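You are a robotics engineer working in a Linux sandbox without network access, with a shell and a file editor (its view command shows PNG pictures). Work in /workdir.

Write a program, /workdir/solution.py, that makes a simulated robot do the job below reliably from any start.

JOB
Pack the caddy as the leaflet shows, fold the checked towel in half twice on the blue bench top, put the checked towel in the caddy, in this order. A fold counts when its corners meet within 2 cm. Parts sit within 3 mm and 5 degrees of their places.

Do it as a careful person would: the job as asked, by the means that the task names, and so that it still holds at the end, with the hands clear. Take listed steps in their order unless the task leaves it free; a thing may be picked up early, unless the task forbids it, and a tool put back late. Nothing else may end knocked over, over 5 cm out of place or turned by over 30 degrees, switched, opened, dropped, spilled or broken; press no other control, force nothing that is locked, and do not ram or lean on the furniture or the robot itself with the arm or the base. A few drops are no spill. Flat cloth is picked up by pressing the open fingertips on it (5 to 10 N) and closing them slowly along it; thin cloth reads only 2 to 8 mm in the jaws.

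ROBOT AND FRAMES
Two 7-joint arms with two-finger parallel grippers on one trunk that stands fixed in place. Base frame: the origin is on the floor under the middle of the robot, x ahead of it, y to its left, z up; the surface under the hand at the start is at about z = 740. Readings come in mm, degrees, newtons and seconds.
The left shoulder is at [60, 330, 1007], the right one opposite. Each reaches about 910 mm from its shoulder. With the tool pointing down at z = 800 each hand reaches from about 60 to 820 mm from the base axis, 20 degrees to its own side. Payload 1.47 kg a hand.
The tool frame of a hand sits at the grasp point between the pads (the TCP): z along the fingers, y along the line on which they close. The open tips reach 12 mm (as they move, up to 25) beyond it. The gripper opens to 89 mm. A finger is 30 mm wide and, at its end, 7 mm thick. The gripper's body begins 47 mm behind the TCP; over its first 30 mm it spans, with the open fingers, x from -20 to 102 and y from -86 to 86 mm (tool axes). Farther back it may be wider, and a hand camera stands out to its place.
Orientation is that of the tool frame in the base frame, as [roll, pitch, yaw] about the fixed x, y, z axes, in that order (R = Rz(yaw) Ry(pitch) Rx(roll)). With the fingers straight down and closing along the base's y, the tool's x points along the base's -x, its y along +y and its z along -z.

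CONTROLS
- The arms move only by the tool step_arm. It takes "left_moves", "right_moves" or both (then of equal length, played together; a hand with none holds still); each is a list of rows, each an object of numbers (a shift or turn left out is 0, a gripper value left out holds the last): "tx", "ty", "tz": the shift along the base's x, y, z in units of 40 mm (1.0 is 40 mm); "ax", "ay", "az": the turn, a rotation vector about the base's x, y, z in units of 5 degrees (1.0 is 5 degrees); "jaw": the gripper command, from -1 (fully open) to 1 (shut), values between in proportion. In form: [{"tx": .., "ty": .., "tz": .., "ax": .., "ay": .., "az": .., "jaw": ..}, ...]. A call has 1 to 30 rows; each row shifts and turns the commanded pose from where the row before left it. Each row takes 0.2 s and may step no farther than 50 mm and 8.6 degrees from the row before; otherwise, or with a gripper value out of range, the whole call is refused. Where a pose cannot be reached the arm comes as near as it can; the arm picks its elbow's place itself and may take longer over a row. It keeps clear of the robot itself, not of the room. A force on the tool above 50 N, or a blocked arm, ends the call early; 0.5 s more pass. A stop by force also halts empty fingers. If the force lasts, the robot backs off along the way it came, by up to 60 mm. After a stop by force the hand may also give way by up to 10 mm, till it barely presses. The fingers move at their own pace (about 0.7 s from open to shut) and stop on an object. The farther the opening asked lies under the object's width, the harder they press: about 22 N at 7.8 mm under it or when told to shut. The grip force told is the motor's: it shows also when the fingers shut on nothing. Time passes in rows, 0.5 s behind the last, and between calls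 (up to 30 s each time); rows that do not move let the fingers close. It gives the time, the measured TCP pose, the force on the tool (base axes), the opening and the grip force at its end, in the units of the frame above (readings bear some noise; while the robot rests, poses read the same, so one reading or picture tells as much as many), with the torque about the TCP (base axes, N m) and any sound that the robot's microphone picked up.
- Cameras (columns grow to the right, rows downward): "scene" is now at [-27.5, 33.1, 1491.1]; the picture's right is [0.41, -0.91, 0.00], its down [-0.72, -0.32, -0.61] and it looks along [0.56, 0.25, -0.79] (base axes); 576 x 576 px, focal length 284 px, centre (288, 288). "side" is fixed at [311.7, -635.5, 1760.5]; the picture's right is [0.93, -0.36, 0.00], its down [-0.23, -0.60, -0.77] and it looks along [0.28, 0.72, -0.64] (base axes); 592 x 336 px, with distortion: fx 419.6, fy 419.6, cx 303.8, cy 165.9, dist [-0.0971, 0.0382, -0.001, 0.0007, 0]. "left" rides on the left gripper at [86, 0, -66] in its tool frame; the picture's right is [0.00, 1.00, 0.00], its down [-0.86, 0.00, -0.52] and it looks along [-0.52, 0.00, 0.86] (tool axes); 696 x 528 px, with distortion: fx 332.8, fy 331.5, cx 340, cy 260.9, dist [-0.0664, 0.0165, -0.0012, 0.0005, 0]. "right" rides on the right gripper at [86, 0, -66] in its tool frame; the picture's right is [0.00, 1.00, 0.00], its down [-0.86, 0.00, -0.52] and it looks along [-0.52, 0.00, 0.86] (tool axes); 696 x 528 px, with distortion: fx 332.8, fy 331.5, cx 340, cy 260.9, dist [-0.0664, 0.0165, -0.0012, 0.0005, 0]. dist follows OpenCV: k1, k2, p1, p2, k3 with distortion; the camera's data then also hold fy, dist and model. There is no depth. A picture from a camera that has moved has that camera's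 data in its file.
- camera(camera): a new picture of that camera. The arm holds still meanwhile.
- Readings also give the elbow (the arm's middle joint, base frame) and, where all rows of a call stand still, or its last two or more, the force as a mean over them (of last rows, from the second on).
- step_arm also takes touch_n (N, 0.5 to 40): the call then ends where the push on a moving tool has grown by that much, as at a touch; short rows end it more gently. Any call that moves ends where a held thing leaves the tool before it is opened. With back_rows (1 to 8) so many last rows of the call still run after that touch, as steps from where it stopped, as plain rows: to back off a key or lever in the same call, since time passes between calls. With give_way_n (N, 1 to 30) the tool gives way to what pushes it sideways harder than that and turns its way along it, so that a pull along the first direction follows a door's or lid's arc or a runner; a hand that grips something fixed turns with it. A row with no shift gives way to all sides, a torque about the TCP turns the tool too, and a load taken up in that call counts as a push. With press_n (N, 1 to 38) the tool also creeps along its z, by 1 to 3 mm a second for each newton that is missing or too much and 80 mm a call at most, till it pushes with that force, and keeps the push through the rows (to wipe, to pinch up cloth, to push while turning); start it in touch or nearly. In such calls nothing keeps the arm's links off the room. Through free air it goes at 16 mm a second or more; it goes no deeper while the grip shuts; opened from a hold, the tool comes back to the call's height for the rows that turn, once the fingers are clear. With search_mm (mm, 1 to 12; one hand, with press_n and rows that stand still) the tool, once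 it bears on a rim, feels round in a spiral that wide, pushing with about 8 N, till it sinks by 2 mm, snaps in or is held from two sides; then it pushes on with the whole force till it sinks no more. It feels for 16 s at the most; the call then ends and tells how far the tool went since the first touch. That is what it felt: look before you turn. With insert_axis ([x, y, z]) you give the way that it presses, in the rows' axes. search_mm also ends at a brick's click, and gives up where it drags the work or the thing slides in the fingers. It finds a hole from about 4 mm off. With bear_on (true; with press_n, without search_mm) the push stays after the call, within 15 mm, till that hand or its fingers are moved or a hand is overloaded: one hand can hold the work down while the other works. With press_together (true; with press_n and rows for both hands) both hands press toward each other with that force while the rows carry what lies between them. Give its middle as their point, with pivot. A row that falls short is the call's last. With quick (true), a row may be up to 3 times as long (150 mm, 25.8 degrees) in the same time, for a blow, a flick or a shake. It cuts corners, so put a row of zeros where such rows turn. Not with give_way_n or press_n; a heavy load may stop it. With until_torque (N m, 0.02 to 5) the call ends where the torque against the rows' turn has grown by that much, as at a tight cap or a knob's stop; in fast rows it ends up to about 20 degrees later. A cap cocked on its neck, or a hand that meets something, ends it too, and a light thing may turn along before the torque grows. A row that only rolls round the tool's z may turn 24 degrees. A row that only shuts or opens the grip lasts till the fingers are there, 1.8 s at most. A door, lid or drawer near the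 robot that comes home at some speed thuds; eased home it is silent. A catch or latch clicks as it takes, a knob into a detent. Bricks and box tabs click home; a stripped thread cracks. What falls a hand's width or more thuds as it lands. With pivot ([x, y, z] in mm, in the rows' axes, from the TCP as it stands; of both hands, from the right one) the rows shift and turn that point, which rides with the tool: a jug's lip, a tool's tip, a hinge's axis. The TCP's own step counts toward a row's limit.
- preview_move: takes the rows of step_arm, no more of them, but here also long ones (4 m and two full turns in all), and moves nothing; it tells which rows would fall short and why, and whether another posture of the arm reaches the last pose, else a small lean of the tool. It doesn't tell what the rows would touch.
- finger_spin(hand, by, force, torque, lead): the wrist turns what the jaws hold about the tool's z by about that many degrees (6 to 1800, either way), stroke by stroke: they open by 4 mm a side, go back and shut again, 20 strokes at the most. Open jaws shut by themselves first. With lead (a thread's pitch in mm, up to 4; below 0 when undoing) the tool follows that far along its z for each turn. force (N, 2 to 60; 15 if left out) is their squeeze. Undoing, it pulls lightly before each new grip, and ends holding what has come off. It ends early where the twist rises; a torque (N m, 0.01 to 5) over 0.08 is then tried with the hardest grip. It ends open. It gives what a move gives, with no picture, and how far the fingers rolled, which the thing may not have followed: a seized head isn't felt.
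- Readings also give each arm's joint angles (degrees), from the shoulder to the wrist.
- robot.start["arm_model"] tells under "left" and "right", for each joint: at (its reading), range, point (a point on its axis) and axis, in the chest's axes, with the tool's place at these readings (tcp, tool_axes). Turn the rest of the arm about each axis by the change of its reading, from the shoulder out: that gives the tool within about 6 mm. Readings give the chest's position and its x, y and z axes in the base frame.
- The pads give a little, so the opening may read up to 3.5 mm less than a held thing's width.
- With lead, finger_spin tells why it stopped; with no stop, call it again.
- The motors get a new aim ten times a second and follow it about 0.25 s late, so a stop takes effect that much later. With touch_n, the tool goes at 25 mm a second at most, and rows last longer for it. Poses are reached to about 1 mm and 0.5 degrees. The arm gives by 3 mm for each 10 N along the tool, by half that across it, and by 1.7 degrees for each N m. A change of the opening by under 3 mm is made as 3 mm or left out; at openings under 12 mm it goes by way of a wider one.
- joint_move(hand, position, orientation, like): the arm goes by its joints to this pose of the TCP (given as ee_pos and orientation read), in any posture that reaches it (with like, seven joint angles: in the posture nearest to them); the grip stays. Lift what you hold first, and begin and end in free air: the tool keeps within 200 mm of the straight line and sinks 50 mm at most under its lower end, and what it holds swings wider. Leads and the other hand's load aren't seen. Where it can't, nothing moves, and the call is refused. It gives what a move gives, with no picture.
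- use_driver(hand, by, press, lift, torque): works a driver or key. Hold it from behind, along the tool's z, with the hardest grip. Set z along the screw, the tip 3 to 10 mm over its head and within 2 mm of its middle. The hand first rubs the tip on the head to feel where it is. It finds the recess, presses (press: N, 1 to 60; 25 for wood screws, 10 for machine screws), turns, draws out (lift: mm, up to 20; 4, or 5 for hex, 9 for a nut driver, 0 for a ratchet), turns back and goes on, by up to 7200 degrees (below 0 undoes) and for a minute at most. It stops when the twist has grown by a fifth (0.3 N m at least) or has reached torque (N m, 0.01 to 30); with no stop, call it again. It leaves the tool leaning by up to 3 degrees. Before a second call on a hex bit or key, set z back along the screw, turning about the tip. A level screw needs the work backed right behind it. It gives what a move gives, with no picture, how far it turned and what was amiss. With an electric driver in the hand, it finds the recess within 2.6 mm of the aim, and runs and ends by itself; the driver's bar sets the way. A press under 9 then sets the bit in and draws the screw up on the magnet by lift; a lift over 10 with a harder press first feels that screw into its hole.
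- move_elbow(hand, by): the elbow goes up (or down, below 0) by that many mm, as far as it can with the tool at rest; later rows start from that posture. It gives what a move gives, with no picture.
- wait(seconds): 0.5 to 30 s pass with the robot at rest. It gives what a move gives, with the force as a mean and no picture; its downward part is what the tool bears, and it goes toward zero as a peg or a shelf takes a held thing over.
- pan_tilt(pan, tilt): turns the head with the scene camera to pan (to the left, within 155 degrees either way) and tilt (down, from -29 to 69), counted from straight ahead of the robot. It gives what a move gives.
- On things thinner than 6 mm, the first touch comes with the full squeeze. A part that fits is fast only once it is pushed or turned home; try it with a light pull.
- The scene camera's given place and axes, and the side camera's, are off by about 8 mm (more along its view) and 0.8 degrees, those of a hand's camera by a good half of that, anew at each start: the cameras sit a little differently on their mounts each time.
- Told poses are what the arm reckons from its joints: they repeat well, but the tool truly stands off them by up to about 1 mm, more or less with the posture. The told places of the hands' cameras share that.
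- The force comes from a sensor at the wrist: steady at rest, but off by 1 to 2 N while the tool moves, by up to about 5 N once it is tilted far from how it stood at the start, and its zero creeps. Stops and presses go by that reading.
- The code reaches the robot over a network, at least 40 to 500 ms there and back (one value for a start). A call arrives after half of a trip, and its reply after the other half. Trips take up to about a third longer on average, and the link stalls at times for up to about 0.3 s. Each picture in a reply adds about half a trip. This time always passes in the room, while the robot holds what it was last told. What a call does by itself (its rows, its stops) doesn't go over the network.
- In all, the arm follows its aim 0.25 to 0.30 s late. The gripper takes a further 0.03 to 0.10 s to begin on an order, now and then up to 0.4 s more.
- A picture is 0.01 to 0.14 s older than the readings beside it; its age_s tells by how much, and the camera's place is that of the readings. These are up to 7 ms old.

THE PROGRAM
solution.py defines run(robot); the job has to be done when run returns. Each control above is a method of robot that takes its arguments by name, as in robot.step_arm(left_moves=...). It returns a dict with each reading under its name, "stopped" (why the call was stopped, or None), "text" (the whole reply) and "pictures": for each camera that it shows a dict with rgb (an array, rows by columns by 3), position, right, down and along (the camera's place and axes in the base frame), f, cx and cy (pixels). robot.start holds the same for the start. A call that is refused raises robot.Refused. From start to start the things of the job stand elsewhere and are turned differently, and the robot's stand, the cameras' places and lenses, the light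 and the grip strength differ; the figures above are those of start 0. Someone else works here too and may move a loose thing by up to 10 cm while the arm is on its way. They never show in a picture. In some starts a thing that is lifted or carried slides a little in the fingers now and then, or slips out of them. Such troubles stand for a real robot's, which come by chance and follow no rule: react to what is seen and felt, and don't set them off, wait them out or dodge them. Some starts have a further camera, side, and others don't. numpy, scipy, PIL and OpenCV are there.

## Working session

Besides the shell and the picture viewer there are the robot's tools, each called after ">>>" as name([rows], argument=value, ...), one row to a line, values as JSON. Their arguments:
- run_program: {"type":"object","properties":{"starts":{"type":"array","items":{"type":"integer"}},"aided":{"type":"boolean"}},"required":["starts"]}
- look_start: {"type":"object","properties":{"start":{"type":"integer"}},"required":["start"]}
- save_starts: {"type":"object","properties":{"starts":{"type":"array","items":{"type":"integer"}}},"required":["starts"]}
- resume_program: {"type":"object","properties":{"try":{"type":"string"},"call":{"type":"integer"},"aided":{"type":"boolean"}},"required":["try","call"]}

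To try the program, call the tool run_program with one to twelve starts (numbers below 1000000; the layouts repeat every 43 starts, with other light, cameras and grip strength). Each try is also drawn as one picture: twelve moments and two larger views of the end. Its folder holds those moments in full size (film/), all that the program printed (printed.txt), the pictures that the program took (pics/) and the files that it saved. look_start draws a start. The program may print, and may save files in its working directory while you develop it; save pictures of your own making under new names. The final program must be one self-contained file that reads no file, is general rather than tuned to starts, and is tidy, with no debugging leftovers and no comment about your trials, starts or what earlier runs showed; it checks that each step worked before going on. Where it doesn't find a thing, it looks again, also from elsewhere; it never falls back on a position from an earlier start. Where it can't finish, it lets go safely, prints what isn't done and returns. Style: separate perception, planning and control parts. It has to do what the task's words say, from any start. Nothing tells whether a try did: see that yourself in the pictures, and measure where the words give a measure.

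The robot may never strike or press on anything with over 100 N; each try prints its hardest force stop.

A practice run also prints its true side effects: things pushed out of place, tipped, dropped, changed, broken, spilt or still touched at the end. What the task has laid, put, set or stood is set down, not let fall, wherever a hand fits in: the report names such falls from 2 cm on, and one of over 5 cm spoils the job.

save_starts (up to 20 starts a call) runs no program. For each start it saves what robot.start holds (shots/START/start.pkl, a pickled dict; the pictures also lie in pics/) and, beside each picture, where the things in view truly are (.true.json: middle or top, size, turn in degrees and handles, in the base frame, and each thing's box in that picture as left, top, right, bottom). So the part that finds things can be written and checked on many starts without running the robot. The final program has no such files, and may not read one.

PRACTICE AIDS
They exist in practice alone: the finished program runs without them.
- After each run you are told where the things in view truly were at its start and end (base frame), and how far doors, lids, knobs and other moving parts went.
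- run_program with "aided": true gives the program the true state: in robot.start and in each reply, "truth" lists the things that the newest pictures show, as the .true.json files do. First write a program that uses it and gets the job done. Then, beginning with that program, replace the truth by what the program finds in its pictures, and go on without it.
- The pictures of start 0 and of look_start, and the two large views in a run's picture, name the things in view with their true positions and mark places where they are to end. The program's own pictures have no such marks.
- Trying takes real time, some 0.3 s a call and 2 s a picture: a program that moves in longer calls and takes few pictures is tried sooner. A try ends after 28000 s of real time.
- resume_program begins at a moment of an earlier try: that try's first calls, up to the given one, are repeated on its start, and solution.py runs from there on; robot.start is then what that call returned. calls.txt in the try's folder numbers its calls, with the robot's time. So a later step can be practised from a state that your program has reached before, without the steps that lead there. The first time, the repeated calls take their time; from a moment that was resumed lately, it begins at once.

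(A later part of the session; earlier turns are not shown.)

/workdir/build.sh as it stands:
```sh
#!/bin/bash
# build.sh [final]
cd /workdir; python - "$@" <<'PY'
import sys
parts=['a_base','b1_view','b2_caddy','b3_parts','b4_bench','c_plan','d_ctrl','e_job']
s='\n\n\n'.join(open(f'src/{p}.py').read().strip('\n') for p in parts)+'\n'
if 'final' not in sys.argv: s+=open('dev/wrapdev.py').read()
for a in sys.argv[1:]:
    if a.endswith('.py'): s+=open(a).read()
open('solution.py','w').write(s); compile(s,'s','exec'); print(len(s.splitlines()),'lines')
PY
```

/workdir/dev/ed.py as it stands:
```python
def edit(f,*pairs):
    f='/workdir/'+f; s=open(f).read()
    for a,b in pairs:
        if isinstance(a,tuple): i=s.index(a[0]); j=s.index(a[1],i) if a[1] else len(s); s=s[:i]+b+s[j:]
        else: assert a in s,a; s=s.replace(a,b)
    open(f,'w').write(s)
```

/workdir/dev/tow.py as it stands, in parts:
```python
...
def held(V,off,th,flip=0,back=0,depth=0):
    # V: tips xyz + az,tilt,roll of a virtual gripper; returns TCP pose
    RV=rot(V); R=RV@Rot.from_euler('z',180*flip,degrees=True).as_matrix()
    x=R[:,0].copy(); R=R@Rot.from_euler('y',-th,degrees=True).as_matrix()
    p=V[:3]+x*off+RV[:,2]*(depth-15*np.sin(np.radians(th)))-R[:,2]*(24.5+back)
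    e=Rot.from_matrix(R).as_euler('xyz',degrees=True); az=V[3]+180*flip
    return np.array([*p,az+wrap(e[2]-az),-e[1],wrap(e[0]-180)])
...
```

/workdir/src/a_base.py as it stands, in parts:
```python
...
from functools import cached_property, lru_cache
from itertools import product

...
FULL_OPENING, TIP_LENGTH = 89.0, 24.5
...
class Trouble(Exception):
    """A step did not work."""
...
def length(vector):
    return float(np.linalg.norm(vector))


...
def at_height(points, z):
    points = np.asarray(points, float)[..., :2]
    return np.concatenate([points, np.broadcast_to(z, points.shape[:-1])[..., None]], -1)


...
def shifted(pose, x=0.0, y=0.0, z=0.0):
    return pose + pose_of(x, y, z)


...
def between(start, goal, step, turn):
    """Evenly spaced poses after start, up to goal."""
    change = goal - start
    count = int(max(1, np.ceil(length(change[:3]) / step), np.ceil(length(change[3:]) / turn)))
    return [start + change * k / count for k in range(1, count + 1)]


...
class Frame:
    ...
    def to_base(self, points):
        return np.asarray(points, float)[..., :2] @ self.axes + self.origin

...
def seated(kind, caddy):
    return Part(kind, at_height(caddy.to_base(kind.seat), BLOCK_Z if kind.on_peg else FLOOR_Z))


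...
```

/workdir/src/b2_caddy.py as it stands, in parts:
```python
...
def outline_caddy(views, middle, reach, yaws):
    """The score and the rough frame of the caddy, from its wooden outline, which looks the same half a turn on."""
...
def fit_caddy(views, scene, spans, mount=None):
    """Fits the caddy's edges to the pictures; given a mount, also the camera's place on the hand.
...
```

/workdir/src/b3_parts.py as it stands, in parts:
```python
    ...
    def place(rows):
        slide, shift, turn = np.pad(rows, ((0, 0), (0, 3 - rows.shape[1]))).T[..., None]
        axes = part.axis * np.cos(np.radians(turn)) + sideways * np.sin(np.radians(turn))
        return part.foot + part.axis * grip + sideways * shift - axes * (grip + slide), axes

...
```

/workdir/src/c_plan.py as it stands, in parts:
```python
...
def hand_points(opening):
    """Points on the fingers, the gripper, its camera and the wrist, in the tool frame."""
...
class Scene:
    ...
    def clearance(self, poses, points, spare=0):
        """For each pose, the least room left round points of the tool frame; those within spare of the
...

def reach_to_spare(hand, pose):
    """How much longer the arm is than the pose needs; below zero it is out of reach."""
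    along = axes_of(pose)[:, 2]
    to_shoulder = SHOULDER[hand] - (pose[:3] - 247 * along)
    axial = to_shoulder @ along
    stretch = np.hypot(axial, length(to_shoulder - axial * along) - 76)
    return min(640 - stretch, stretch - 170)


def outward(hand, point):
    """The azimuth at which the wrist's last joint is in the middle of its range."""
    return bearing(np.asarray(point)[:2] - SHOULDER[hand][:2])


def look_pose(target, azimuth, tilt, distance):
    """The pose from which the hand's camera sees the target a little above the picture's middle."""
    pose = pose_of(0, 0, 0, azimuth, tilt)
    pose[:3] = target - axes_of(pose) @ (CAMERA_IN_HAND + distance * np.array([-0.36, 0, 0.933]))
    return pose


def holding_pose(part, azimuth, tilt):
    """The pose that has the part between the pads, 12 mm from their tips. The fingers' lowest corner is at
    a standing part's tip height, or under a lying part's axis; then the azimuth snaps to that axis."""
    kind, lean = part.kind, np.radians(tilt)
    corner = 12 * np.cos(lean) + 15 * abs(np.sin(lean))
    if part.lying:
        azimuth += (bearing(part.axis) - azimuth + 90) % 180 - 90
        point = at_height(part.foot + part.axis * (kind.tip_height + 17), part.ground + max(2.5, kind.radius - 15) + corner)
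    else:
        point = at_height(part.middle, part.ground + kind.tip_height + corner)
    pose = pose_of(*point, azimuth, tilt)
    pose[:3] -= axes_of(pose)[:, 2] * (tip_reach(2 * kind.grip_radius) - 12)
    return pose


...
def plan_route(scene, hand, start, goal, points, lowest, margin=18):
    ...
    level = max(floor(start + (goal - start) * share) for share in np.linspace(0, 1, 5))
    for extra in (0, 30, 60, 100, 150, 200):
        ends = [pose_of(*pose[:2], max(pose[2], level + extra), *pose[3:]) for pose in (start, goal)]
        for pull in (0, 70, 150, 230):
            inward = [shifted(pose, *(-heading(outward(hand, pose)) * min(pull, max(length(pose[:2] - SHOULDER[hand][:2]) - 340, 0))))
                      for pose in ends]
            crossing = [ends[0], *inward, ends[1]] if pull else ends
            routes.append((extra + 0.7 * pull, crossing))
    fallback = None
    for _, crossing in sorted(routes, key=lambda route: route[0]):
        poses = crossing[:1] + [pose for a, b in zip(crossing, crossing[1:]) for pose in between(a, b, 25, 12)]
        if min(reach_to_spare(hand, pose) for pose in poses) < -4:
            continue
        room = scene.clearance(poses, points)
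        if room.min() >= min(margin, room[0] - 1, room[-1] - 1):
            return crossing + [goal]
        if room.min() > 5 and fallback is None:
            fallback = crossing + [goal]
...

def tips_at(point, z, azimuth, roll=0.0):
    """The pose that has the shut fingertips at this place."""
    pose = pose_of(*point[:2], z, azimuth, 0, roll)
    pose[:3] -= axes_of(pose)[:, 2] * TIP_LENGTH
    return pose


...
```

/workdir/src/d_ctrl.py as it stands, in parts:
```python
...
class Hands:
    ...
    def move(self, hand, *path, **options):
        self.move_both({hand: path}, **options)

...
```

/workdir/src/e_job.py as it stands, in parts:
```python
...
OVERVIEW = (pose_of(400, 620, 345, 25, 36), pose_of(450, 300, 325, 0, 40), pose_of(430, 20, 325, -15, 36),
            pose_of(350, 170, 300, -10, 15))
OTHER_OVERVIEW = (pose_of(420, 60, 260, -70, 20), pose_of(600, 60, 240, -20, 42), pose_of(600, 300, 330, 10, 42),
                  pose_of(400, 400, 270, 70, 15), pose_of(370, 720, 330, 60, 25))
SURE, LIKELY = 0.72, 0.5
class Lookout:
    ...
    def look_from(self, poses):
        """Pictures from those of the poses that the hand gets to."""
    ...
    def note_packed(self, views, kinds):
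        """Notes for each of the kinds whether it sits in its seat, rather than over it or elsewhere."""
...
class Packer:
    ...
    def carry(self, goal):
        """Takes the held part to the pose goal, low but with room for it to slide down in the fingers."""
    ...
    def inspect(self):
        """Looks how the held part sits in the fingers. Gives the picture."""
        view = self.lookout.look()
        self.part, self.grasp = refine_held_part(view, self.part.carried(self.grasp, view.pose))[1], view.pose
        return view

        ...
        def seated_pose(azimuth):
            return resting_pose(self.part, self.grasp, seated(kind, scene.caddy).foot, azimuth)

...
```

```bash
cd /workdir; cat src/e_job.py
```

```text
# ======================================================================================
# The job: keeping the scene up to date
# ======================================================================================

RIGHT_REST = pose_of(330, -480, 300, -20)
OVERVIEW = (pose_of(400, 620, 345, 25, 36), pose_of(450, 300, 325, 0, 40), pose_of(430, 20, 325, -15, 36),
            pose_of(350, 170, 300, -10, 15))
OTHER_OVERVIEW = (pose_of(420, 60, 260, -70, 20), pose_of(600, 60, 240, -20, 42), pose_of(600, 300, 330, 10, 42),
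                  pose_of(400, 400, 270, 70, 15), pose_of(370, 720, 330, 60, 25))
SURE, LIKELY = 0.72, 0.5


class Lookout:
    """Carries the left hand's camera round and keeps the scene up to date with what it sees."""

    def __init__(self, hands):
        self.hands, self.scene = hands, Scene()
        self.mount, self.gains = None, np.ones(3)

    def look(self):
        hands = self.hands
        return View(hands.picture(), hands.pose("left"), hands.opening("left"), hands.level, self.mount, self.gains)

    def go(self, goal, opening):
        """Takes the empty left hand over everything to goal."""
        if self.hands.pose("left")[2] > 110:
            self.hands.raise_elbow("left")
        route = plan_route(self.scene, "left", self.hands.pose("left"), goal, hand_points(opening), 125)
        self.hands.move("left", *route, opening=opening)

    def look_from(self, poses):
        """Pictures from those of the poses that the hand gets to."""
        views = []
        for pose in poses:
            try:
                self.go(pose, FULL_OPENING)
            except Trouble:
                continue
            views.append(self.look())
        if not views:
            raise Trouble("the camera could not be brought into place")
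        return views

    def look_down_on(self, point, turns, distance, tilt=21):
        """Pictures of a point from above, at these turns from the arm's own direction."""
        poses = []
        for turn in turns:
            choices = [look_pose(point, outward("left", point) + turn, steeper, distance) for steeper in (tilt, tilt + 12, tilt + 24, tilt + 36)]
            poses += [pose for pose in choices if reach_to_spare("left", pose) > 0
                      and self.scene.clearance([pose], hand_points(FULL_OPENING))[0] > 20][:1]
        return self.look_from(poses)

    def survey(self):
        """Finds the things of the job, and the camera's place on the hand."""
        scene, views = self.scene, []
        for poses in (OVERVIEW, OTHER_OVERVIEW, OVERVIEW):
            views += self.look_from(poses)
            self.gains[:] = white_balance(views[1:3] or views)
            try:
                self.calibrate(views)
            except Trouble as trouble:
                print(f"Looking again: {trouble}.")
                views = views if self.mount is None else []
                continue
            scene.corner = find_bench_corner(views)
            if scene.corner is not None:
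                break
        else:
            raise Trouble("the bench and the caddy were not found")
        outline = find_towel(views, WORK_MIDDLE, 420, TOWEL_Z)
        scene.towel = None if outline is None else Cloth.around(outline, 0)
        self.find_parts(views, KINDS, scene.spots(4))

    def calibrate(self, views):
        """Finds the leaflet and the caddy, and then the camera's mount from several sides of the caddy."""
        scene = self.scene
        score, scene.leaflet = find_leaflet(views)
        if score < 0.35:
            raise Trouble("the leaflet was not found")
        _, rough = outline_caddy(views, WORK_MIDDLE + (-100, 330), 300, range(0, 180, 3))
        nearest = min(views, key=lambda view: length(view.position[:2] - rough.origin))
        scene.caddy, _, mount, quality = max((fit_caddy([nearest], Scene(caddy=replace(rough, yaw=rough.yaw + turn)),
                                                        (20, 14, 10, 6, 4), np.zeros(6)) for turn in (0, 180)), key=lambda fit: fit[3])
        if quality < 0.5:
            raise Trouble("the caddy was not found")
        block = at_height(scene.caddy.to_base((0, 90)), BLOCK_Z)
        close = [nearest] + sum((self.look_down_on(block, [turn], 230, tilt) for turn, tilt in ((95, 0), (0, 35), (-95, 0))), [])
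        for spans in ((20, 14, 10, 6), (6, 4, 3, 2)):
            scene.caddy, rise, mount, quality = fit_caddy(close, scene, spans, mount)
            for view in views + close:
                view.calibrate(mount)
        if quality < 0.6:
            raise Trouble("the pictures of the caddy do not agree")
        self.mount = mount
        if abs(rise) > 4:
            self.hands.level += rise
            raise Trouble("the bench is at another height")

    def find_parts(self, views, kinds, spots, enough=SURE):
        """Looks for loose parts at the spots. The plain white one comes last, as labels look like it."""
        scene = self.scene
        for kind in sorted(kinds, key=lambda kind: kind.mark[0] == "white"):
            scene.loose.pop(kind, None)
            sights = sights_of(views, scene.parts)
            rating, part = search_part(sights, kind, spots, 1)
            if rating < enough:
                for stance, doubt in [(0, 0.0)] + [(-1, 0.08)] * kind.stands_on_head:
                    other_rating, other = search_part(sights, kind, spots, stance)
                    if other_rating - doubt > rating:
                        rating, part = other_rating, other
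            if rating > LIKELY:
                scene.loose[kind] = part

    def search_for(self, kind, near=None):
        """Looks for a part that has gone missing: round a place, then all over the bench, then from elsewhere.
        Tells whether it was found."""
        spots = self.scene.spots(4)
        if near is not None:
            views = self.look_down_on(at_height(near, 20), (35, -35), 300)
            self.follow_caddy(views)
            self.find_parts(views, [kind], spots[np.linalg.norm(spots[:, :2] - near[:2], axis=1) < 200], enough=np.inf)
        for poses in (OVERVIEW, OTHER_OVERVIEW):
            if kind not in self.scene.loose:
                views = self.look_from(poses)
                self.follow_caddy(views)
                self.note_packed(views, [kind])
                if kind in self.scene.packed:
                    return True
                self.find_parts(views, [kind], self.scene.spots(4), enough=np.inf)
        return kind in self.scene.loose

    def follow_caddy(self, views, held=None):
        """Finds the caddy at or near its last place. Tells whether it did."""
        scene = replace(self.scene, loose={**self.scene.loose, **({held.kind: held} if held else {})})
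        caddy, _, _, quality = fit_caddy(views, scene, (10, 5, 3, 2))
        if quality < 0.6:
            _, rough = outline_caddy(views, scene.caddy.origin, 130, scene.caddy.yaw + np.arange(-45, 46, 3))
            caddy, _, _, quality = fit_caddy(views, replace(scene, caddy=rough), (16, 10, 5, 3, 2))
        if quality >= 0.6:
            self.scene.caddy = caddy
        return quality >= 0.6

    def follow_parts(self, views):
        """Looks again for the loose parts that should show in the pictures and do not."""
        scene = self.scene
        for kind, part in list(scene.loose.items()):
            sights = sights_of(views, scene.without(kind).parts, part.middle)
            if share_in_sight(sights, part) > 0.7 and refine_part(sights, part)[0] < 0.4:
                spots = scene.spots(4)
                self.find_parts(views, [kind], spots[np.linalg.norm(spots - part.middle, axis=1) < 150], enough=np.inf)

    def note_packed(self, views, kinds):
        """Notes for each of the kinds whether it sits in its seat, rather than over it or elsewhere."""
        scene = self.scene
        for kind in kinds:
            part = seated(kind, scene.caddy)
            sights = sights_of(views, [other for other in scene.parts if other.kind != kind], part.middle)
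            rating, found = refine_part(sights, part, BLOCK_Z)
            perched = refine_part(sights, Part(kind, part.foot + UP * (BLOCK_Z - FLOOR_Z)), BLOCK_Z)[0]
            sits = rating > max(0.4, perched - 0.03) and length(found.foot - part.foot) < 4.5
            scene.packed[:] = [other for other in scene.packed if other != kind] + [kind] * sits
            if sits:
                scene.loose.pop(kind, None)

    def measure_towel(self, near, yaw, z=4.0):
        """The rectangle round the towel, from pictures that show all of it; looks all over the bench if need be."""
        for _ in range(3):
            ahead = outward("left", near)
            views = self.look_down_on(at_height(near - 30 * heading(0), z), [np.clip(-ahead, -50, 50)], 400)
            outline = find_towel(views, near, 330, z)
            if outline is None:
                outline = find_towel(self.look_from(OVERVIEW), WORK_MIDDLE, 520, z)
                if outline is None:
                    break
            elif shows_all_round(views, outline, z):
                return Cloth.around(outline, yaw)
            else:
                near = Cloth.around(outline, yaw).frame.origin
                views += self.look_down_on(at_height(near, z), (-60, 60), 400)
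                outline = find_towel(views, near, 330, z)
                if shows_all_round(views, outline, z):
                    return Cloth.around(outline, yaw)
            near = Cloth.around(outline, yaw).frame.origin
        raise Trouble("the towel is not to be seen as a whole")


# ======================================================================================
# The job: packing
# ======================================================================================

class Packer:
    """Brings the parts into their seats with the left hand. The held part is as it was with the hand at grasp."""

    def __init__(self, hands, lookout):
        self.hands, self.lookout, self.scene = hands, lookout, lookout.scene
        self.last_seen = {}
        self.part = self.grasp = None

    def pack_all(self):
        """Packs the parts in the leaflet's order, and then checks them all together."""
        for _ in range(2):
            for kind in KINDS:
                self.pack(kind)
            views = self.lookout.look_down_on(at_height(self.scene.caddy.to_base((0, 95)), BLOCK_Z), (35, -35), 300)
            self.lookout.follow_caddy(views)
            self.lookout.note_packed(views, KINDS)
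            if len(self.scene.packed) == len(KINDS):
                return

    def pack(self, kind):
        failures = 0
        for _ in range(16):
            if kind in self.scene.packed or failures > 5:
                return
            try:
                if kind in self.scene.loose:
                    plans = plan_packing(self.scene, kind)
                    self.transfer(plans[failures // 2 * 3 % len(plans)])
                elif not self.lookout.search_for(kind, self.last_seen.pop(kind, None)):
                    print(f"The {kind.name} is nowhere to be seen.")
                    return
            except Trouble as trouble:
                print(f"Packing the {kind.name}: {trouble}.")
                failures += 1
                self.hands.put_down("left")

    def transfer(self, plan):
        """Moves a part, unless it turns out to be elsewhere than planned."""
        hands, lookout, kind = self.hands, self.lookout, plan.part.kind
        into_seat = length(plan.spot - seated(kind, self.scene.caddy).foot) < 1
        part = self.approach(plan.part, plan.grasp)
        if part is None:
            return
        self.take(part, holding_pose(part, *plan.grasp[3:5]))
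        try:
            self.seat(plan.azimuth) if into_seat else self.set_down(plan)
        finally:
            part = self.part.carried(self.grasp, hands.pose("left"))
            self.last_seen[kind] = part.middle
        hands.grip(["left"], [release_opening(kind)] * 3)
        hands.move("left", shifted(hands.pose("left"), z=headroom(part) + 10), step=20)
        views = [lookout.look()]
        if into_seat and lookout.follow_caddy(views):
            lookout.note_packed(views, [kind])

    def approach(self, part, grasp):
        """Hovers over the part and looks at it closely. Gives the part, if it is where it was thought to be."""
        scene, lookout, kind = self.scene, self.lookout, part.kind
        lookout.go(shifted(grasp, z=headroom(part)), approach_opening(kind))
        views = [lookout.look()]
        before = dict(scene.loose)
        lookout.follow_parts(views)
        rating, found = refine_part(sights_of(views, scene.without(kind).parts, part.middle), scene.loose.get(kind, part))
        self.last_seen[kind] = part.middle
        if rating < 0.4:
            scene.loose.pop(kind, None)
            return None
        scene.loose[kind] = found
        unchanged = all(length(other.foot - before[other.kind].foot) < 9 for other in scene.loose.values())
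        return found if unchanged and found.lying == part.lying else None

    def take(self, part, grasp):
        """Goes down round the part and grasps it, which centres it between the pads."""
        hands, kind = self.hands, part.kind
        del self.scene.loose[kind]
        hands.move("left", shifted(grasp, z=headroom(part) - 8), step=15)
        if hands.feel("left", grasp, 6) and hands.pose("left")[2] > grasp[2] + 4:
            raise Trouble("the fingers met something on their way down")
        hands.shut(["left"], approach_opening(kind) - 5, 2 * kind.grip_radius - 5, 5)
        if not -7 < hands.opening("left") - 2 * kind.grip_radius < 4:
            raise Trouble("the fingers did not close on it")
        self.grasp = hands.pose("left")
        closing = axes_of(self.grasp)[:, 1]
        self.part = Part(kind, part.foot + closing * ((self.grasp[:3] - part.foot) @ closing), part.axis)

    def carry(self, goal):
        """Takes the held part to the pose goal, low but with room for it to slide down in the fingers."""
        hands, part = self.hands, self.part
        body = np.concatenate([part.points, part.points - UP * 12])
        points = np.concatenate([hand_points(hands.opening("left")), (body - self.grasp[:3]) @ axes_of(self.grasp)])
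        hands.move("left", *plan_route(self.scene, "left", hands.pose("left"), goal, points, 18), step=30)
        if not hands.holds("left"):
            raise Trouble("it slipped out")

    def inspect(self):
        """Looks how the held part sits in the fingers. Gives the picture."""
        view = self.lookout.look()
        self.part, self.grasp = refine_held_part(view, self.part.carried(self.grasp, view.pose))[1], view.pose
        return view

    def seat(self, azimuth):
        """Brings the held part over its seat and pushes it home."""
        hands, scene, kind = self.hands, self.scene, self.part.kind
        depth = BLOCK_Z - FLOOR_Z

        def seated_pose(azimuth):
            return resting_pose(self.part, self.grasp, seated(kind, scene.caddy).foot, azimuth)

        for radius in (6, 6, 8, 10):
            self.carry(shifted(seated_pose(azimuth), z=depth + 35))
            before, view = scene.caddy.to_base(kind.seat), self.inspect()
            if not self.lookout.follow_caddy([view], self.part):
                raise Trouble("the caddy is not where it was")
            if length(scene.caddy.to_base(kind.seat) - before) > 12:
                ranked = rank_poses(scene, map(seated_pose, azimuths(before)), release_opening(kind), 110)
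                azimuth = ranked[0][1][3] if ranked else azimuth
                continue
            home = seated_pose(azimuth)
            hands.move("left", shifted(home, z=depth + 25), step=15)
            hands.feel("left", shifted(home, z=-8), 3, step=3)
            if hands.pose("left")[2] > home[2] + 2:
                hands.push_home("left", radius)
            if not hands.holds("left"):
                raise Trouble("it slipped out")
            if hands.pose("left")[2] < home[2] + 7:
                return
        raise Trouble("it does not go into its seat")

    def set_down(self, plan):
        """Brings the held part to a free spot and lowers it till it rests."""
        def over_spot(height):
            return shifted(resting_pose(self.part, self.grasp, plan.spot, plan.azimuth, plan.lean), z=height)

        self.carry(over_spot(40))
        self.inspect()
        self.hands.move("left", over_spot(25), step=15)
        self.hands.feel("left", over_spot(-10), 3, step=3)


# ======================================================================================
# The job: the towel
# ======================================================================================

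class Folder:
    """Folds the towel with both hands and lays it in the tray."""

    def __init__(self, hands, lookout):
        self.hands, self.lookout, self.scene = hands, lookout, lookout.scene
        self.towel = self.scene.towel
        self.flat_size = None

    def measure(self, near, yaw, z=4.0):
        self.towel = self.lookout.measure_towel(np.asarray(near)[:2], yaw, z)
        return self.towel

    def rest_right_hand(self):
        pose = self.hands.pose("right")
        self.hands.move("right", pose_of(pose[0], pose[1] - 60, max(pose[2], 200), pose[3]), RIGHT_REST, opening=FULL_OPENING)
        self.hands.raise_elbow("right")

    def fold_once(self):
        hands, scene = self.hands, self.scene
        for _ in range(4):
            flat = self.measure(self.towel.frame.origin if self.towel else WORK_MIDDLE, 0, TOWEL_Z)
            self.flat_size = flat.size if self.flat_size is None else self.flat_size
            plan = plan_first_fold(flat, scene.corner)
            self.lookout.go(shifted(plan["approach"]["left"][0], z=60), 52)
            hands.move("right", shifted(plan["approach"]["right"][0], y=-60, z=100), opening=52)
            hands.move_both(plan["approach"])
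            for hand in SIDE:
                hands.feel(hand, plan["touch"][hand][0], 3, step=2.5)
            hands.grip(SIDE, [52, 52, 52, *range(47, 13, -5), 0, 0, 0, 0], press_n=7)
            if self.both_hold() and not hands.play(hands.rows(plan["peel"], 10, 8)) and self.both_hold():
                break
            print("The towel was not pinched with both hands; trying again.")
            hands.play(hands.rows({hand: [shifted(path[-1], z=-8)] for hand, path in plan["approach"].items()}, 10, 8))
            hands.grip(SIDE, [20, 35, 52])
            hands.move_both({hand: path[:1] for hand, path in plan["approach"].items()})
            self.rest_right_hand()
        else:
            raise Trouble("the towel could not be pinched")
        hands.move_both(plan["lift"], step=22, settle=3)
        hands.move_both(plan["lay"], step=15)
        hands.grip(SIDE, [15, 30])
        hands.move_both(plan["leave"], step=15)
        self.rest_right_hand()
        strip = self.measure(scene.corner + (175, self.flat_size[1] / 2 - OVERHANG), 0)
        self.check_fold(strip.size, self.flat_size / (2, 1), (9, 17))

    def both_hold(self):
        return all(1.2 < self.hands.opening(hand) < 9 for hand in SIDE)

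    @staticmethod
    def check_fold(size, expected, allowed):
        if np.any(size - expected > allowed) or np.any(size - expected < -20):
            raise Trouble(f"the folded towel measures {size.round()} mm instead of {expected.round()}")

    def fold_again(self):
        hands, corner = self.hands, self.scene.corner
        for _ in range(4):
            strip = self.towel
            error = strip.frame.y - strip.size[1] / 2 - (corner[1] - OVERHANG)
            if abs(error) > 8 or abs(strip.frame.yaw) > 4:
                self.slide(strip.frame.origin - (0, error), 0)
                continue
            plan = plan_second_fold(strip, corner)
            self.lookout.go(pose_of(330, corner[1] + 520, 260, -60), FULL_OPENING)
            hands.move("right", shifted(plan["approach"][0], z=80), *plan["approach"], opening=55)
            hands.move("right", *plan["grasp"], step=10)
            hands.shut(["right"], 47, 10, 8)
            if 1.2 < hands.opening("right") < 14:
                break
            print("The strip's end was not grasped; trying again.")
            hands.grip(["right"], [25, 40, 55])
            hands.move("right", *plan["approach"][::-1], step=15)
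            self.rest_right_hand()
            self.measure(strip.frame.origin, 0)
        else:
            raise Trouble("the strip's end could not be grasped")
        hands.move("right", *plan["fold"], step=25)
        hands.grip(["right"], [15, 30])
        hands.move("right", *plan["leave"], step=15)
        self.rest_right_hand()
        packet = self.measure(strip.frame.to_base((0, strip.size[1] / 4)), 90)
        self.check_fold(packet.size, self.flat_size[::-1] / 2, (6, 15))

    def slide(self, place, yaw):
        """Presses on the towel with spread fingertips and slides it to a place and a yaw."""
        hands, frame = self.hands, self.towel.frame
        turn = float(np.clip(wrap(yaw - frame.yaw), -110, 110))
        azimuth = -60 - turn / 2
        azimuth += (frame.yaw - azimuth + 90) % 180 - 90
        self.lookout.go(tips_at(frame.origin, 17, azimuth), 80)
        hands.feel("left", tips_at(frame.origin, -14, azimuth), 2, step=2.5)
        start = hands.pose("left")
        poses = [start, *between(start, start + pose_of(*(place - frame.origin), 0, turn), 12, 5)]
        hands.play({"left": pause(3) + [row_from(a, b) for a, b in zip(poses, poses[1:])] + pause(2)}, press_n=5)
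        hands.move("left", shifted(hands.pose("left"), z=50))
        self.measure(place, frame.yaw + turn)

    def bring_to_edge(self):
        """Slides the folded towel till its loose end hangs over the bench's near edge."""
        corner = self.scene.corner
        for _ in range(5):
            frame, size = self.towel.frame, self.towel.size
            place = np.array([corner[0] - OVERHANG + size[0] / 2, max(60, corner[1] + 105)])
            turn = abs(wrap(180 - frame.yaw))
            if turn < 3 and abs(frame.x - place[0]) < 4 and abs(frame.y - place[1]) < 40:
                return
            self.slide(place + (60 * (turn > 20), 0), 180)
        raise Trouble("the towel could not be slid to the bench's edge")

    def put_in_caddy(self):
        hands, scene, lookout = self.hands, self.scene, self.lookout
        if not lookout.follow_caddy(lookout.look_down_on(at_height(scene.caddy.origin, BLOCK_Z), [0], 330)):
            lookout.follow_caddy(lookout.look_from(OVERVIEW))
        hanging = self.towel.size[0] - OVERHANG + 2
        laying = plan_packet_laying(scene, hanging)
        for _ in range(3):
            self.bring_to_edge()
            plan = plan_packet_grasp(self.towel, scene.corner)
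            lookout.go(plan["approach"][0], 55)
            hands.move("left", *plan["approach"][1:])
            hands.move("left", *plan["grasp"], step=10)
            hands.shut(["left"], 47, 10, 8)
            if 3 < hands.opening("left") < 16:
                break
            print("The folded towel was not grasped; trying again.")
            hands.grip(["left"], [25, 40, 55])
            hands.move("left", *plan["approach"][::-1], step=15)
            self.measure(self.towel.frame.origin, 180)
        else:
            raise Trouble("the folded towel could not be grasped")
        hands.move("left", *plan["lift"], step=20)
        points = np.concatenate([hand_points(5), box_points((-72, -8, TIP_LENGTH), (72, 8, TIP_LENGTH + hanging), 18)])
        upright = laying["hover"][0] * (1, 1, 1, 1, 1, 0) + pose_of(0, 0, 12)
        hands.move("left", *plan_route(scene, "left", hands.pose("left"), upright, points, 50), step=30)
        hands.move("left", *laying["hover"], settle=4)
        hands.move("left", *laying["lay"], step=18)
        hands.grip(["left"], [15, 30])
        hands.move("left", *laying["leave"], step=12)
        self.check_in_tray()

    def check_in_tray(self):
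        caddy = self.scene.caddy
        packet = self.measure(caddy.to_base(TRAY_MIDDLE), caddy.yaw, FLOOR_Z + 5)
        if np.any(np.abs(caddy.to_local(packet.corners) - TRAY_MIDDLE) > np.add(TRAY_HALF, 6)):
            raise Trouble("the towel is not wholly in the tray")
        self.check_fold(packet.size, self.flat_size[::-1] / 2, (12, 17))


def run(robot):
    hands = Hands(robot)
    lookout = Lookout(hands)
    to_do = ["the first fold", "the second fold", "putting the towel in the caddy"]
    try:
        start = {hand: hands.pose(hand) for hand in SIDE}
        hands.move_both({hand: [pose_of(*pose[:2], max(pose[2], 310), *pose[3:])] for hand, pose in start.items()})
        hands.move("right", pose_of(*RIGHT_REST[:3], start["right"][3]), RIGHT_REST)
        lookout.survey()
        Packer(hands, lookout).pack_all()
        folder = Folder(hands, lookout)
        lookout.scene.towel = None
        for step in (folder.fold_once, folder.fold_again, folder.put_in_caddy):
            step()
            to_do.pop(0)
    except (Trouble, robot.Refused) as trouble:
        print(f"Giving up: {trouble}.")
        for hand in SIDE:
            hands.put_down(hand)
    to_do[:0] = [f"packing the {kind.name}" for kind in KINDS if kind not in lookout.scene.packed]
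    print("Not done: " + ", ".join(to_do) + "." if to_do else "The job is done.")
```

View /workdir/start0/pics/000_scene.png

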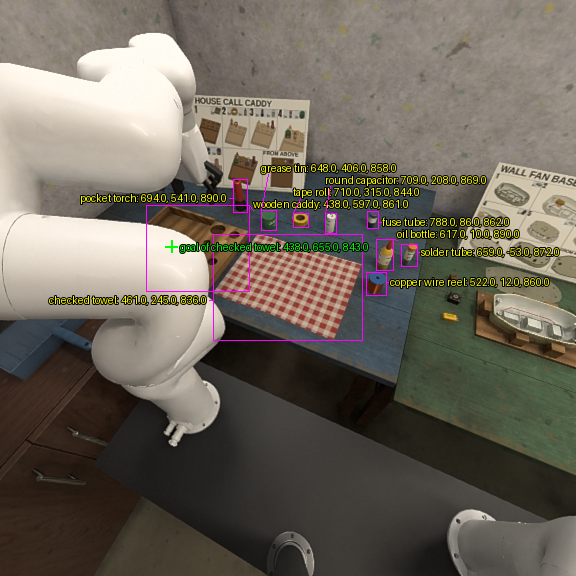

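```bash
cd /workdir; cat dev/wrapdev.py dev/knock.py dev/ed.py dev/seepics.py dev/pl.py; ls runs | tail -20; ls runs/024_start10 | head; du -sh runs
```

```text
# ---------------------------------------------------------------- development logging
import pickle, time, traceback, builtins
_f=open('log.txt','w'); LOG=[]; _H=[None]
def log(*a): builtins.print('%6.1f'%(_H[0].state['t'] if _H[0] else 0),*a,file=_f,flush=True)
def print(*a): log('PRINT',*a); builtins.print(*[str(x)[:160] for x in a])
def _r(x):
    if isinstance(x,Part): return '%s@%s%s'%(x.kind.name[:4],x.foot.round(1).tolist(),'' if x.lean<.5 else ' ax%s'%x.axis.round(2).tolist())
    if isinstance(x,Frame): return 'F(%.1f,%.1f,%.1f)'%(x.x,x.y,x.yaw)
    if isinstance(x,Cloth): return 'Cloth(%s,%s)'%(_r(x.frame),x.size.round().tolist())
    if isinstance(x,Transfer): return _r((x.part,x.grasp,x.spot,x.azimuth,x.lean))
    if isinstance(x,Kind): return x.name
    if isinstance(x,np.ndarray): return str(x.round(1).tolist()) if x.size<9 else '[..]'
    if isinstance(x,(float,np.floating)): return '%.2f'%x
    if isinstance(x,(tuple,list)): return '('+' '.join(_r(i) for i in x[:8])+')'
    if isinstance(x,(int,str,bool,np.bool_)) or x is None: return str(x)
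    return '.'
_depth=[0]
def _trace(owner,name,args=True,quiet=False):
    f=getattr(owner,name) if owner else globals()[name]
    def g(*a,**k):
        if owner: log('>',name,_r(a[1:]) if args else '')
        _depth[0]+=quiet
        try: r=f(*a,**k)
        finally: _depth[0]-=quiet
        if r is not None and not _depth[0]: log('  ',name,_r(r) )
        return r
    setattr(owner,name,g) if owner else globals().__setitem__(name,g)
for n in ('fit_caddy','outline_caddy','find_leaflet','find_bench_corner','refine_part','climb','shows_all_round'): _trace(None,n,quiet=n=='refine_part')
_trace(Hands,'raise_elbow') if 0 else 0
_trace(None,'search_part',quiet=True); _trace(None,'refine_held_part')
for n in ('search_for','follow_parts','note_packed','measure_towel'): _trace(Lookout,n)
for n in ('transfer','take','seat','set_down'): _trace(Packer,n)
for n in ('fold_once','fold_again','slide','put_in_caddy'): _trace(Folder,n)
_play=Hands.play
def play(self,rows,**o):
    _H[0]=self; r=_play(self,rows,**o); s=self.state
    for h in rows: log('   .',h[0],len(rows[h]),*o.items(),self.pose(h).round(1).tolist(),'F',s[h+'_contact_force'],'w',s[h+'_grip_width'],s[h+'_gripper_force'],'q',np.round(s[h+'_joint angles']).astype(int).tolist(),'E',np.round(s[h+'_elbow']).astype(int).tolist(),(r or '')[:90])
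    return r
Hands.play=play
def picture(self):
    r=self.robot.camera(camera='left'); p=dict(r['pictures']['left']); p.pop('rgb')
    tag=[f.name for f in traceback.extract_stack() if f.name in('survey','calibrate','approach','inspect','transfer','search_for','pack_all','fold_once','fold_again','slide','put_in_caddy','check_in_tray')][-1]
    LOG.append(dict(tag=tag,pic=p,pose=self.pose('left'),w=self.opening('left'),truth=r.get('truth'),mount=_L[0].mount,gains=_L[0].gains,t=self.state['t'])); pickle.dump(LOG,open('log.pkl','wb')); log('PIC',len(LOG)-1,tag)
    return r['pictures']['left']
Hands.picture=picture
_L=[None]; _init=Lookout.__init__
def _i(self,h): _init(self,h); _L[0]=self
Lookout.__init__=_i
_run=run
def run(robot):
    try: _run(robot)
    except Exception as e: log(traceback.format_exc()); builtins.print('EXC',repr(e)[:200],[f.name for f in traceback.extract_tb(e.__traceback__)][-3:])
_pack_all=Packer.pack_all
def pack_all(self):
    H=self.hands; rng=np.random.default_rng(int(self.scene.caddy.x*10))
    for i in rng.permutation(8)[:4]:
        k=KINDS[i]
        try:
            plan=plan_transfers(self.scene,self.scene.loose[k],free_spots(self.scene))[0]
            p=self.approach(plan.part,plan.grasp); self.take(p,holding_pose(p,*plan.grasp[3:5]))
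            spot=plan.spot if rng.random()<.5 else at_height(p.foot*.7+plan.spot*.3,0)
            if self.scene.room(at_height(spot,15))<75: spot=plan.spot
            g=resting_pose(self.part,self.grasp,spot,outward('left',spot)+rng.uniform(-90,90)*(spot is plan.spot)); self.carry(shifted(g,z=30))
            g=shifted(g,z=28); g[4]+=48 if g[4]<20 else -48; g[2]+=10*(g[4]<0); H.move('left',g); H.grip(['left'],[89]*3); H.put_down('left'); self.last_seen[k]=spot
            self.lookout.search_for(k,spot); t=[t for t in LOG[-1]['truth'] if k.name.split()[-1 if k.name=='wire reel' else 0] in t['name'] and 'run' not in t['name']]
            f=self.scene.loose.get(k); builtins.print('knocked',k.name[:5],t and t[0]['tilt'],f and round(f.lean),t and f and (f.middle+[0,0,835]-t[0]['centre']).round().astype(int))
        except Exception as e: builtins.print('knock',k.name,repr(e)[:80]); H.put_down('left')
    _pack_all(self); raise Trouble('end of test')
Packer.pack_all=pack_all
def edit(f,*pairs):
    f='/workdir/'+f; s=open(f).read()
    for a,b in pairs:
        if isinstance(a,tuple): i=s.index(a[0]); j=s.index(a[1],i) if a[1] else len(s); s=s[:i]+b+s[j:]
        else: assert a in s,a; s=s.replace(a,b)
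    open(f,'w').write(s)
import sys,glob,os
from common import *
def load(run):
    L=pickle.load(open(f'/workdir/runs/{run}/log.pkl','rb'))
    fs=[f for f in sorted(glob.glob(f'/workdir/runs/{run}/pics/*.png')) if not os.path.basename(f).startswith('000')]
    for l,f in zip(L,fs): l['file']=f
    return L[:len(fs)]
def rgb(l): return cv2.imread(l['file'])[...,::-1].copy()
if __name__=='__main__':
    sc=float(sys.argv[3]); ims=[]
    for run in sys.argv[1].split(','):
      for l in load(run):
        if any(l['tag'].startswith(t) for t in sys.argv[2].split(',')):
            im=rgb(l)
            if len(sys.argv)>5: x0,x1,y0,y1=map(int,sys.argv[5].split(',')); im=im[y0:y1,x0:x1]
            im=cv2.resize(im,None,fx=sc,fy=sc,interpolation=cv2.INTER_AREA); cv2.putText(im,l['tag'],(3,12),0,.4,(0,255,0)); ims.append(im)
    save('a',grid(ims,int(sys.argv[4])))
from seepics import *
import time
SRC=['a_base','b1_view','b2_caddy','b3_parts','b4_bench','c_plan']
for f in SRC:
    if os.path.exists(f'/workdir/src/{f}.py'): exec(compile(open(f'/workdir/src/{f}.py').read(),f,'exec'))
NAMES={'tape roll':'tape roll','oil bottle':'oil bottle','torch':'pocket torch','capacitor':'round capacitor','solder tube':'solder tube','grease tin':'grease tin','fuse tube':'fuse tube','wire reel':'copper wire reel'}
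def mkview(l,mount=None,gains=np.ones(3),level=835):
    p=dict(l['pic']); p['rgb']=rgb(l); return View(p,l['pose']-[0,0,level if l['pose'][2]>600 else 0,0,0,0],l['w'],level,mount,gains)
def tr(l): return {t['name']:t for t in l['truth']}
def tparts(l):
    T=tr(l); return {k:Part(k,np.array([*T[NAMES[k.name]]['centre'][:2],T[NAMES[k.name]]['centre'][2]-835-k.height/2])) for k in KINDS if NAMES[k.name] in T and T[NAMES[k.name]]['tilt']<10}
def tcaddy(l): t=tr(l)['wooden caddy']; return Frame(*t['centre'][:2],t['yaw'])
def draw(v,im,pts,col=(0,255,0)):
    for u in v.project(pts): cv2.circle(im,tuple(np.round(u*8).astype(int)),4,col,-1,cv2.LINE_AA,3)
021_start0
021_start2
021_start21
021_start30
021_start5
021_start8
022_start11
022_start19
022_start25
022_start28
022_start38
022_start4
022_start41
022_start9
023_start11
023_start30
024_start10
024_start12
024_start6
024_start7
calls.txt
film
film.png
log.pkl
log.txt
pics
printed.txt
solution.py
1.2G	runs
```

```bash
cd /workdir/dev; cat > /tmp/e1.py <<'EOF'
from ed import edit
edit('src/c_plan.py',
(("    fallback = None\n    for _, crossing","\n\ndef tips_at"),
'''    best_cost, best = np.inf, None
    for cost, crossing in sorted(routes, key=lambda route: route[0]):
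        if cost >= best_cost:
            break
        poses = crossing[:1] + [pose for a, b in zip(crossing, crossing[1:]) for pose in between(a, b, 25, 12)]
        if min(reach_to_spare(hand, pose) for pose in poses) < -4:
            continue
        room = scene.clearance(poses, points).min()
        cost += 25 * max(margin - room, 0)
        if room > 4 and cost < best_cost:
            best_cost, best = cost, crossing
    if best is None:
        raise Trouble("there is no free way for the hand")
    return best + [goal]
'''))
edit('src/e_job.py',
('''        if not views:
            raise Trouble("the camera could not be brought into place")
        return views

    def look_down_on(self, point, turns, distance, tilt=21):
        """Pictures of a point from above, at these turns from the arm's own direction."""
        poses = []
        for turn in turns:
            choices = [look_pose(point, outward("left", point) + turn, steeper, distance) for steeper in (tilt, tilt + 12, tilt + 24, tilt + 36)]
            poses += [pose for pose in choices if reach_to_spare("left", pose) > 0
                      and self.scene.clearance([pose], hand_points(FULL_OPENING))[0] > 20][:1]
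        return self.look_from(poses)
''','''        if not views:
            raise Trouble("the camera could not be brought into place")
        return views

    def look_down_on(self, point, turns, distance, tilts=21):
        """Pictures of a point from above, at about these turns from the arm's own direction."""
        return self.look_from(plan_looks(self.scene, point, turns, distance, tilts))
'''),
('''        close = [nearest] + sum((self.look_down_on(block, [turn], 230, tilt) for turn, tilt in ((95, 0), (0, 35), (-95, 0))), [])
''','''        close = [nearest] + self.look_down_on(block, (95, 0, -95), 230, tilts=(0, 35, 0))
'''),
(('        spots = self.scene.spots(4)\n        if near is not None:','    def follow_parts'),
'''        rounds = [(OVERVIEW, np.inf), (OTHER_OVERVIEW, np.inf)]
        if near is not None:
            rounds.insert(0, (plan_looks(self.scene, at_height(near, 20), (35, -35), 300), 200))
        for poses, reach in filter(lambda item: item[0], rounds):
            views = self.look_from(poses)
            self.follow_caddy(views)
            self.note_packed(views, [kind])
            if kind not in self.scene.packed:
                spots = self.scene.spots(4)
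                self.find_parts(views, [kind], spots if reach == np.inf else nearby(spots, near, reach), enough=np.inf)
            if kind in self.scene.packed or kind in self.scene.loose:
                return True
        return False

    def follow_caddy(self, views, held=None):
        """Finds the caddy at or near its last place. Tells whether it did."""
        scene = replace(self.scene, loose={**self.scene.loose, **({held.kind: held} if held else {})})
        fits = [fit_caddy(views, scene, (10, 5, 3, 2))]
        if fits[0][3] < 0.7:
            _, rough = outline_caddy(views, scene.caddy.origin, 130, scene.caddy.yaw + np.arange(-45, 46, 3))
            fits.append(fit_caddy(views, replace(scene, caddy=rough), (16, 10, 5, 3, 2)))
        caddy, _, _, quality = max(fits, key=lambda fit: fit[3])
        found = quality > (0.36 if length(caddy.origin - scene.caddy.origin) < 8 else 0.45)
        if found:
            self.scene.caddy = caddy
        return found

'''),
('''                spots = scene.spots(4)
                self.find_parts(views, [kind], spots[np.linalg.norm(spots - part.middle, axis=1) < 150], enough=np.inf)
''','''                self.find_parts(views, [kind], nearby(scene.spots(4), part.middle, 150), enough=np.inf, least=SURE)
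'''),
('def find_parts(self, views, kinds, spots, enough=SURE):','def find_parts(self, views, kinds, spots, enough=SURE, least=LIKELY):'),
('            if rating > LIKELY:\n','            if rating > least:\n'),
('''            scene.packed[:] = [other for other in scene.packed if other != kind] + [kind] * sits
            if sits:
''','''            scene.packed[:] = [other for other in scene.packed if other != kind]
            if sits:
                scene.packed.append(kind)
'''),
('''        if into_seat and lookout.follow_caddy(views):
            lookout.note_packed(views, [kind])
''','''        if into_seat:
            lookout.follow_caddy(views, seated(kind, self.scene.caddy))
            lookout.note_packed(views, [kind])
'''),
('''            if not self.lookout.follow_caddy([view], self.part):
                raise Trouble("the caddy is not where it was")
            if length(scene.caddy.to_base(kind.seat) - before) > 12:
''','''            seen = self.lookout.follow_caddy([view], self.part)
            if not seen:
                self.carry(shifted(seated_pose(azimuth), z=depth + 125))
                if not self.lookout.follow_caddy([self.inspect()], self.part):
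                    raise Trouble("the caddy is not where it was")
            if length(scene.caddy.to_base(kind.seat) - before) > 12:
'''),
('''            home = seated_pose(azimuth)
            hands.move("left", shifted(home, z=depth + 25), step=15)
''','''            home = seated_pose(azimuth)
            hands.move("left", shifted(home, z=depth + 25), step=15)
'''),
)
edit('src/c_plan.py',
('def holding_pose(','''def plan_looks(scene, point, turns, distance, tilts=21):
    """For each turn from the arm's own direction, the nearest pose in reach that looks down on the point."""
    poses = []
    for turn, tilt in np.broadcast(turns, tilts):
        choices = (look_pose(point, outward("left", point) + turn * share, tilt + more, distance)
                   for share in (1, 0.7, 0.4) for more in (0, 12, 24, 36))
        poses += islice((pose for pose in choices if reach_to_spare("left", pose) > 0
                         and scene.clearance([pose], hand_points(FULL_OPENING))[0] > 20), 1)
    return poses


def holding_pose('''),
('def reach_to_spare(','''def nearby(spots, point, reach):
    return spots[np.linalg.norm(spots[:, :2] - point[:2], axis=1) < reach]


def reach_to_spare('''))
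edit('src/a_base.py',('from itertools import product','from itertools import islice, product'))
EOF
python /tmp/e1.py; cd ..; ./build.sh
```

```text
1737 linesTraceback (most recent call last):
  File "/tmp/e1.py", line 1, in <module>
    from ed import edit
ModuleNotFoundError: No module named 'ed'
```

```bash
cd /workdir/dev; PYTHONPATH=. python /tmp/e1.py; cd ..; ./build.sh
```

```text
1752 lines
```

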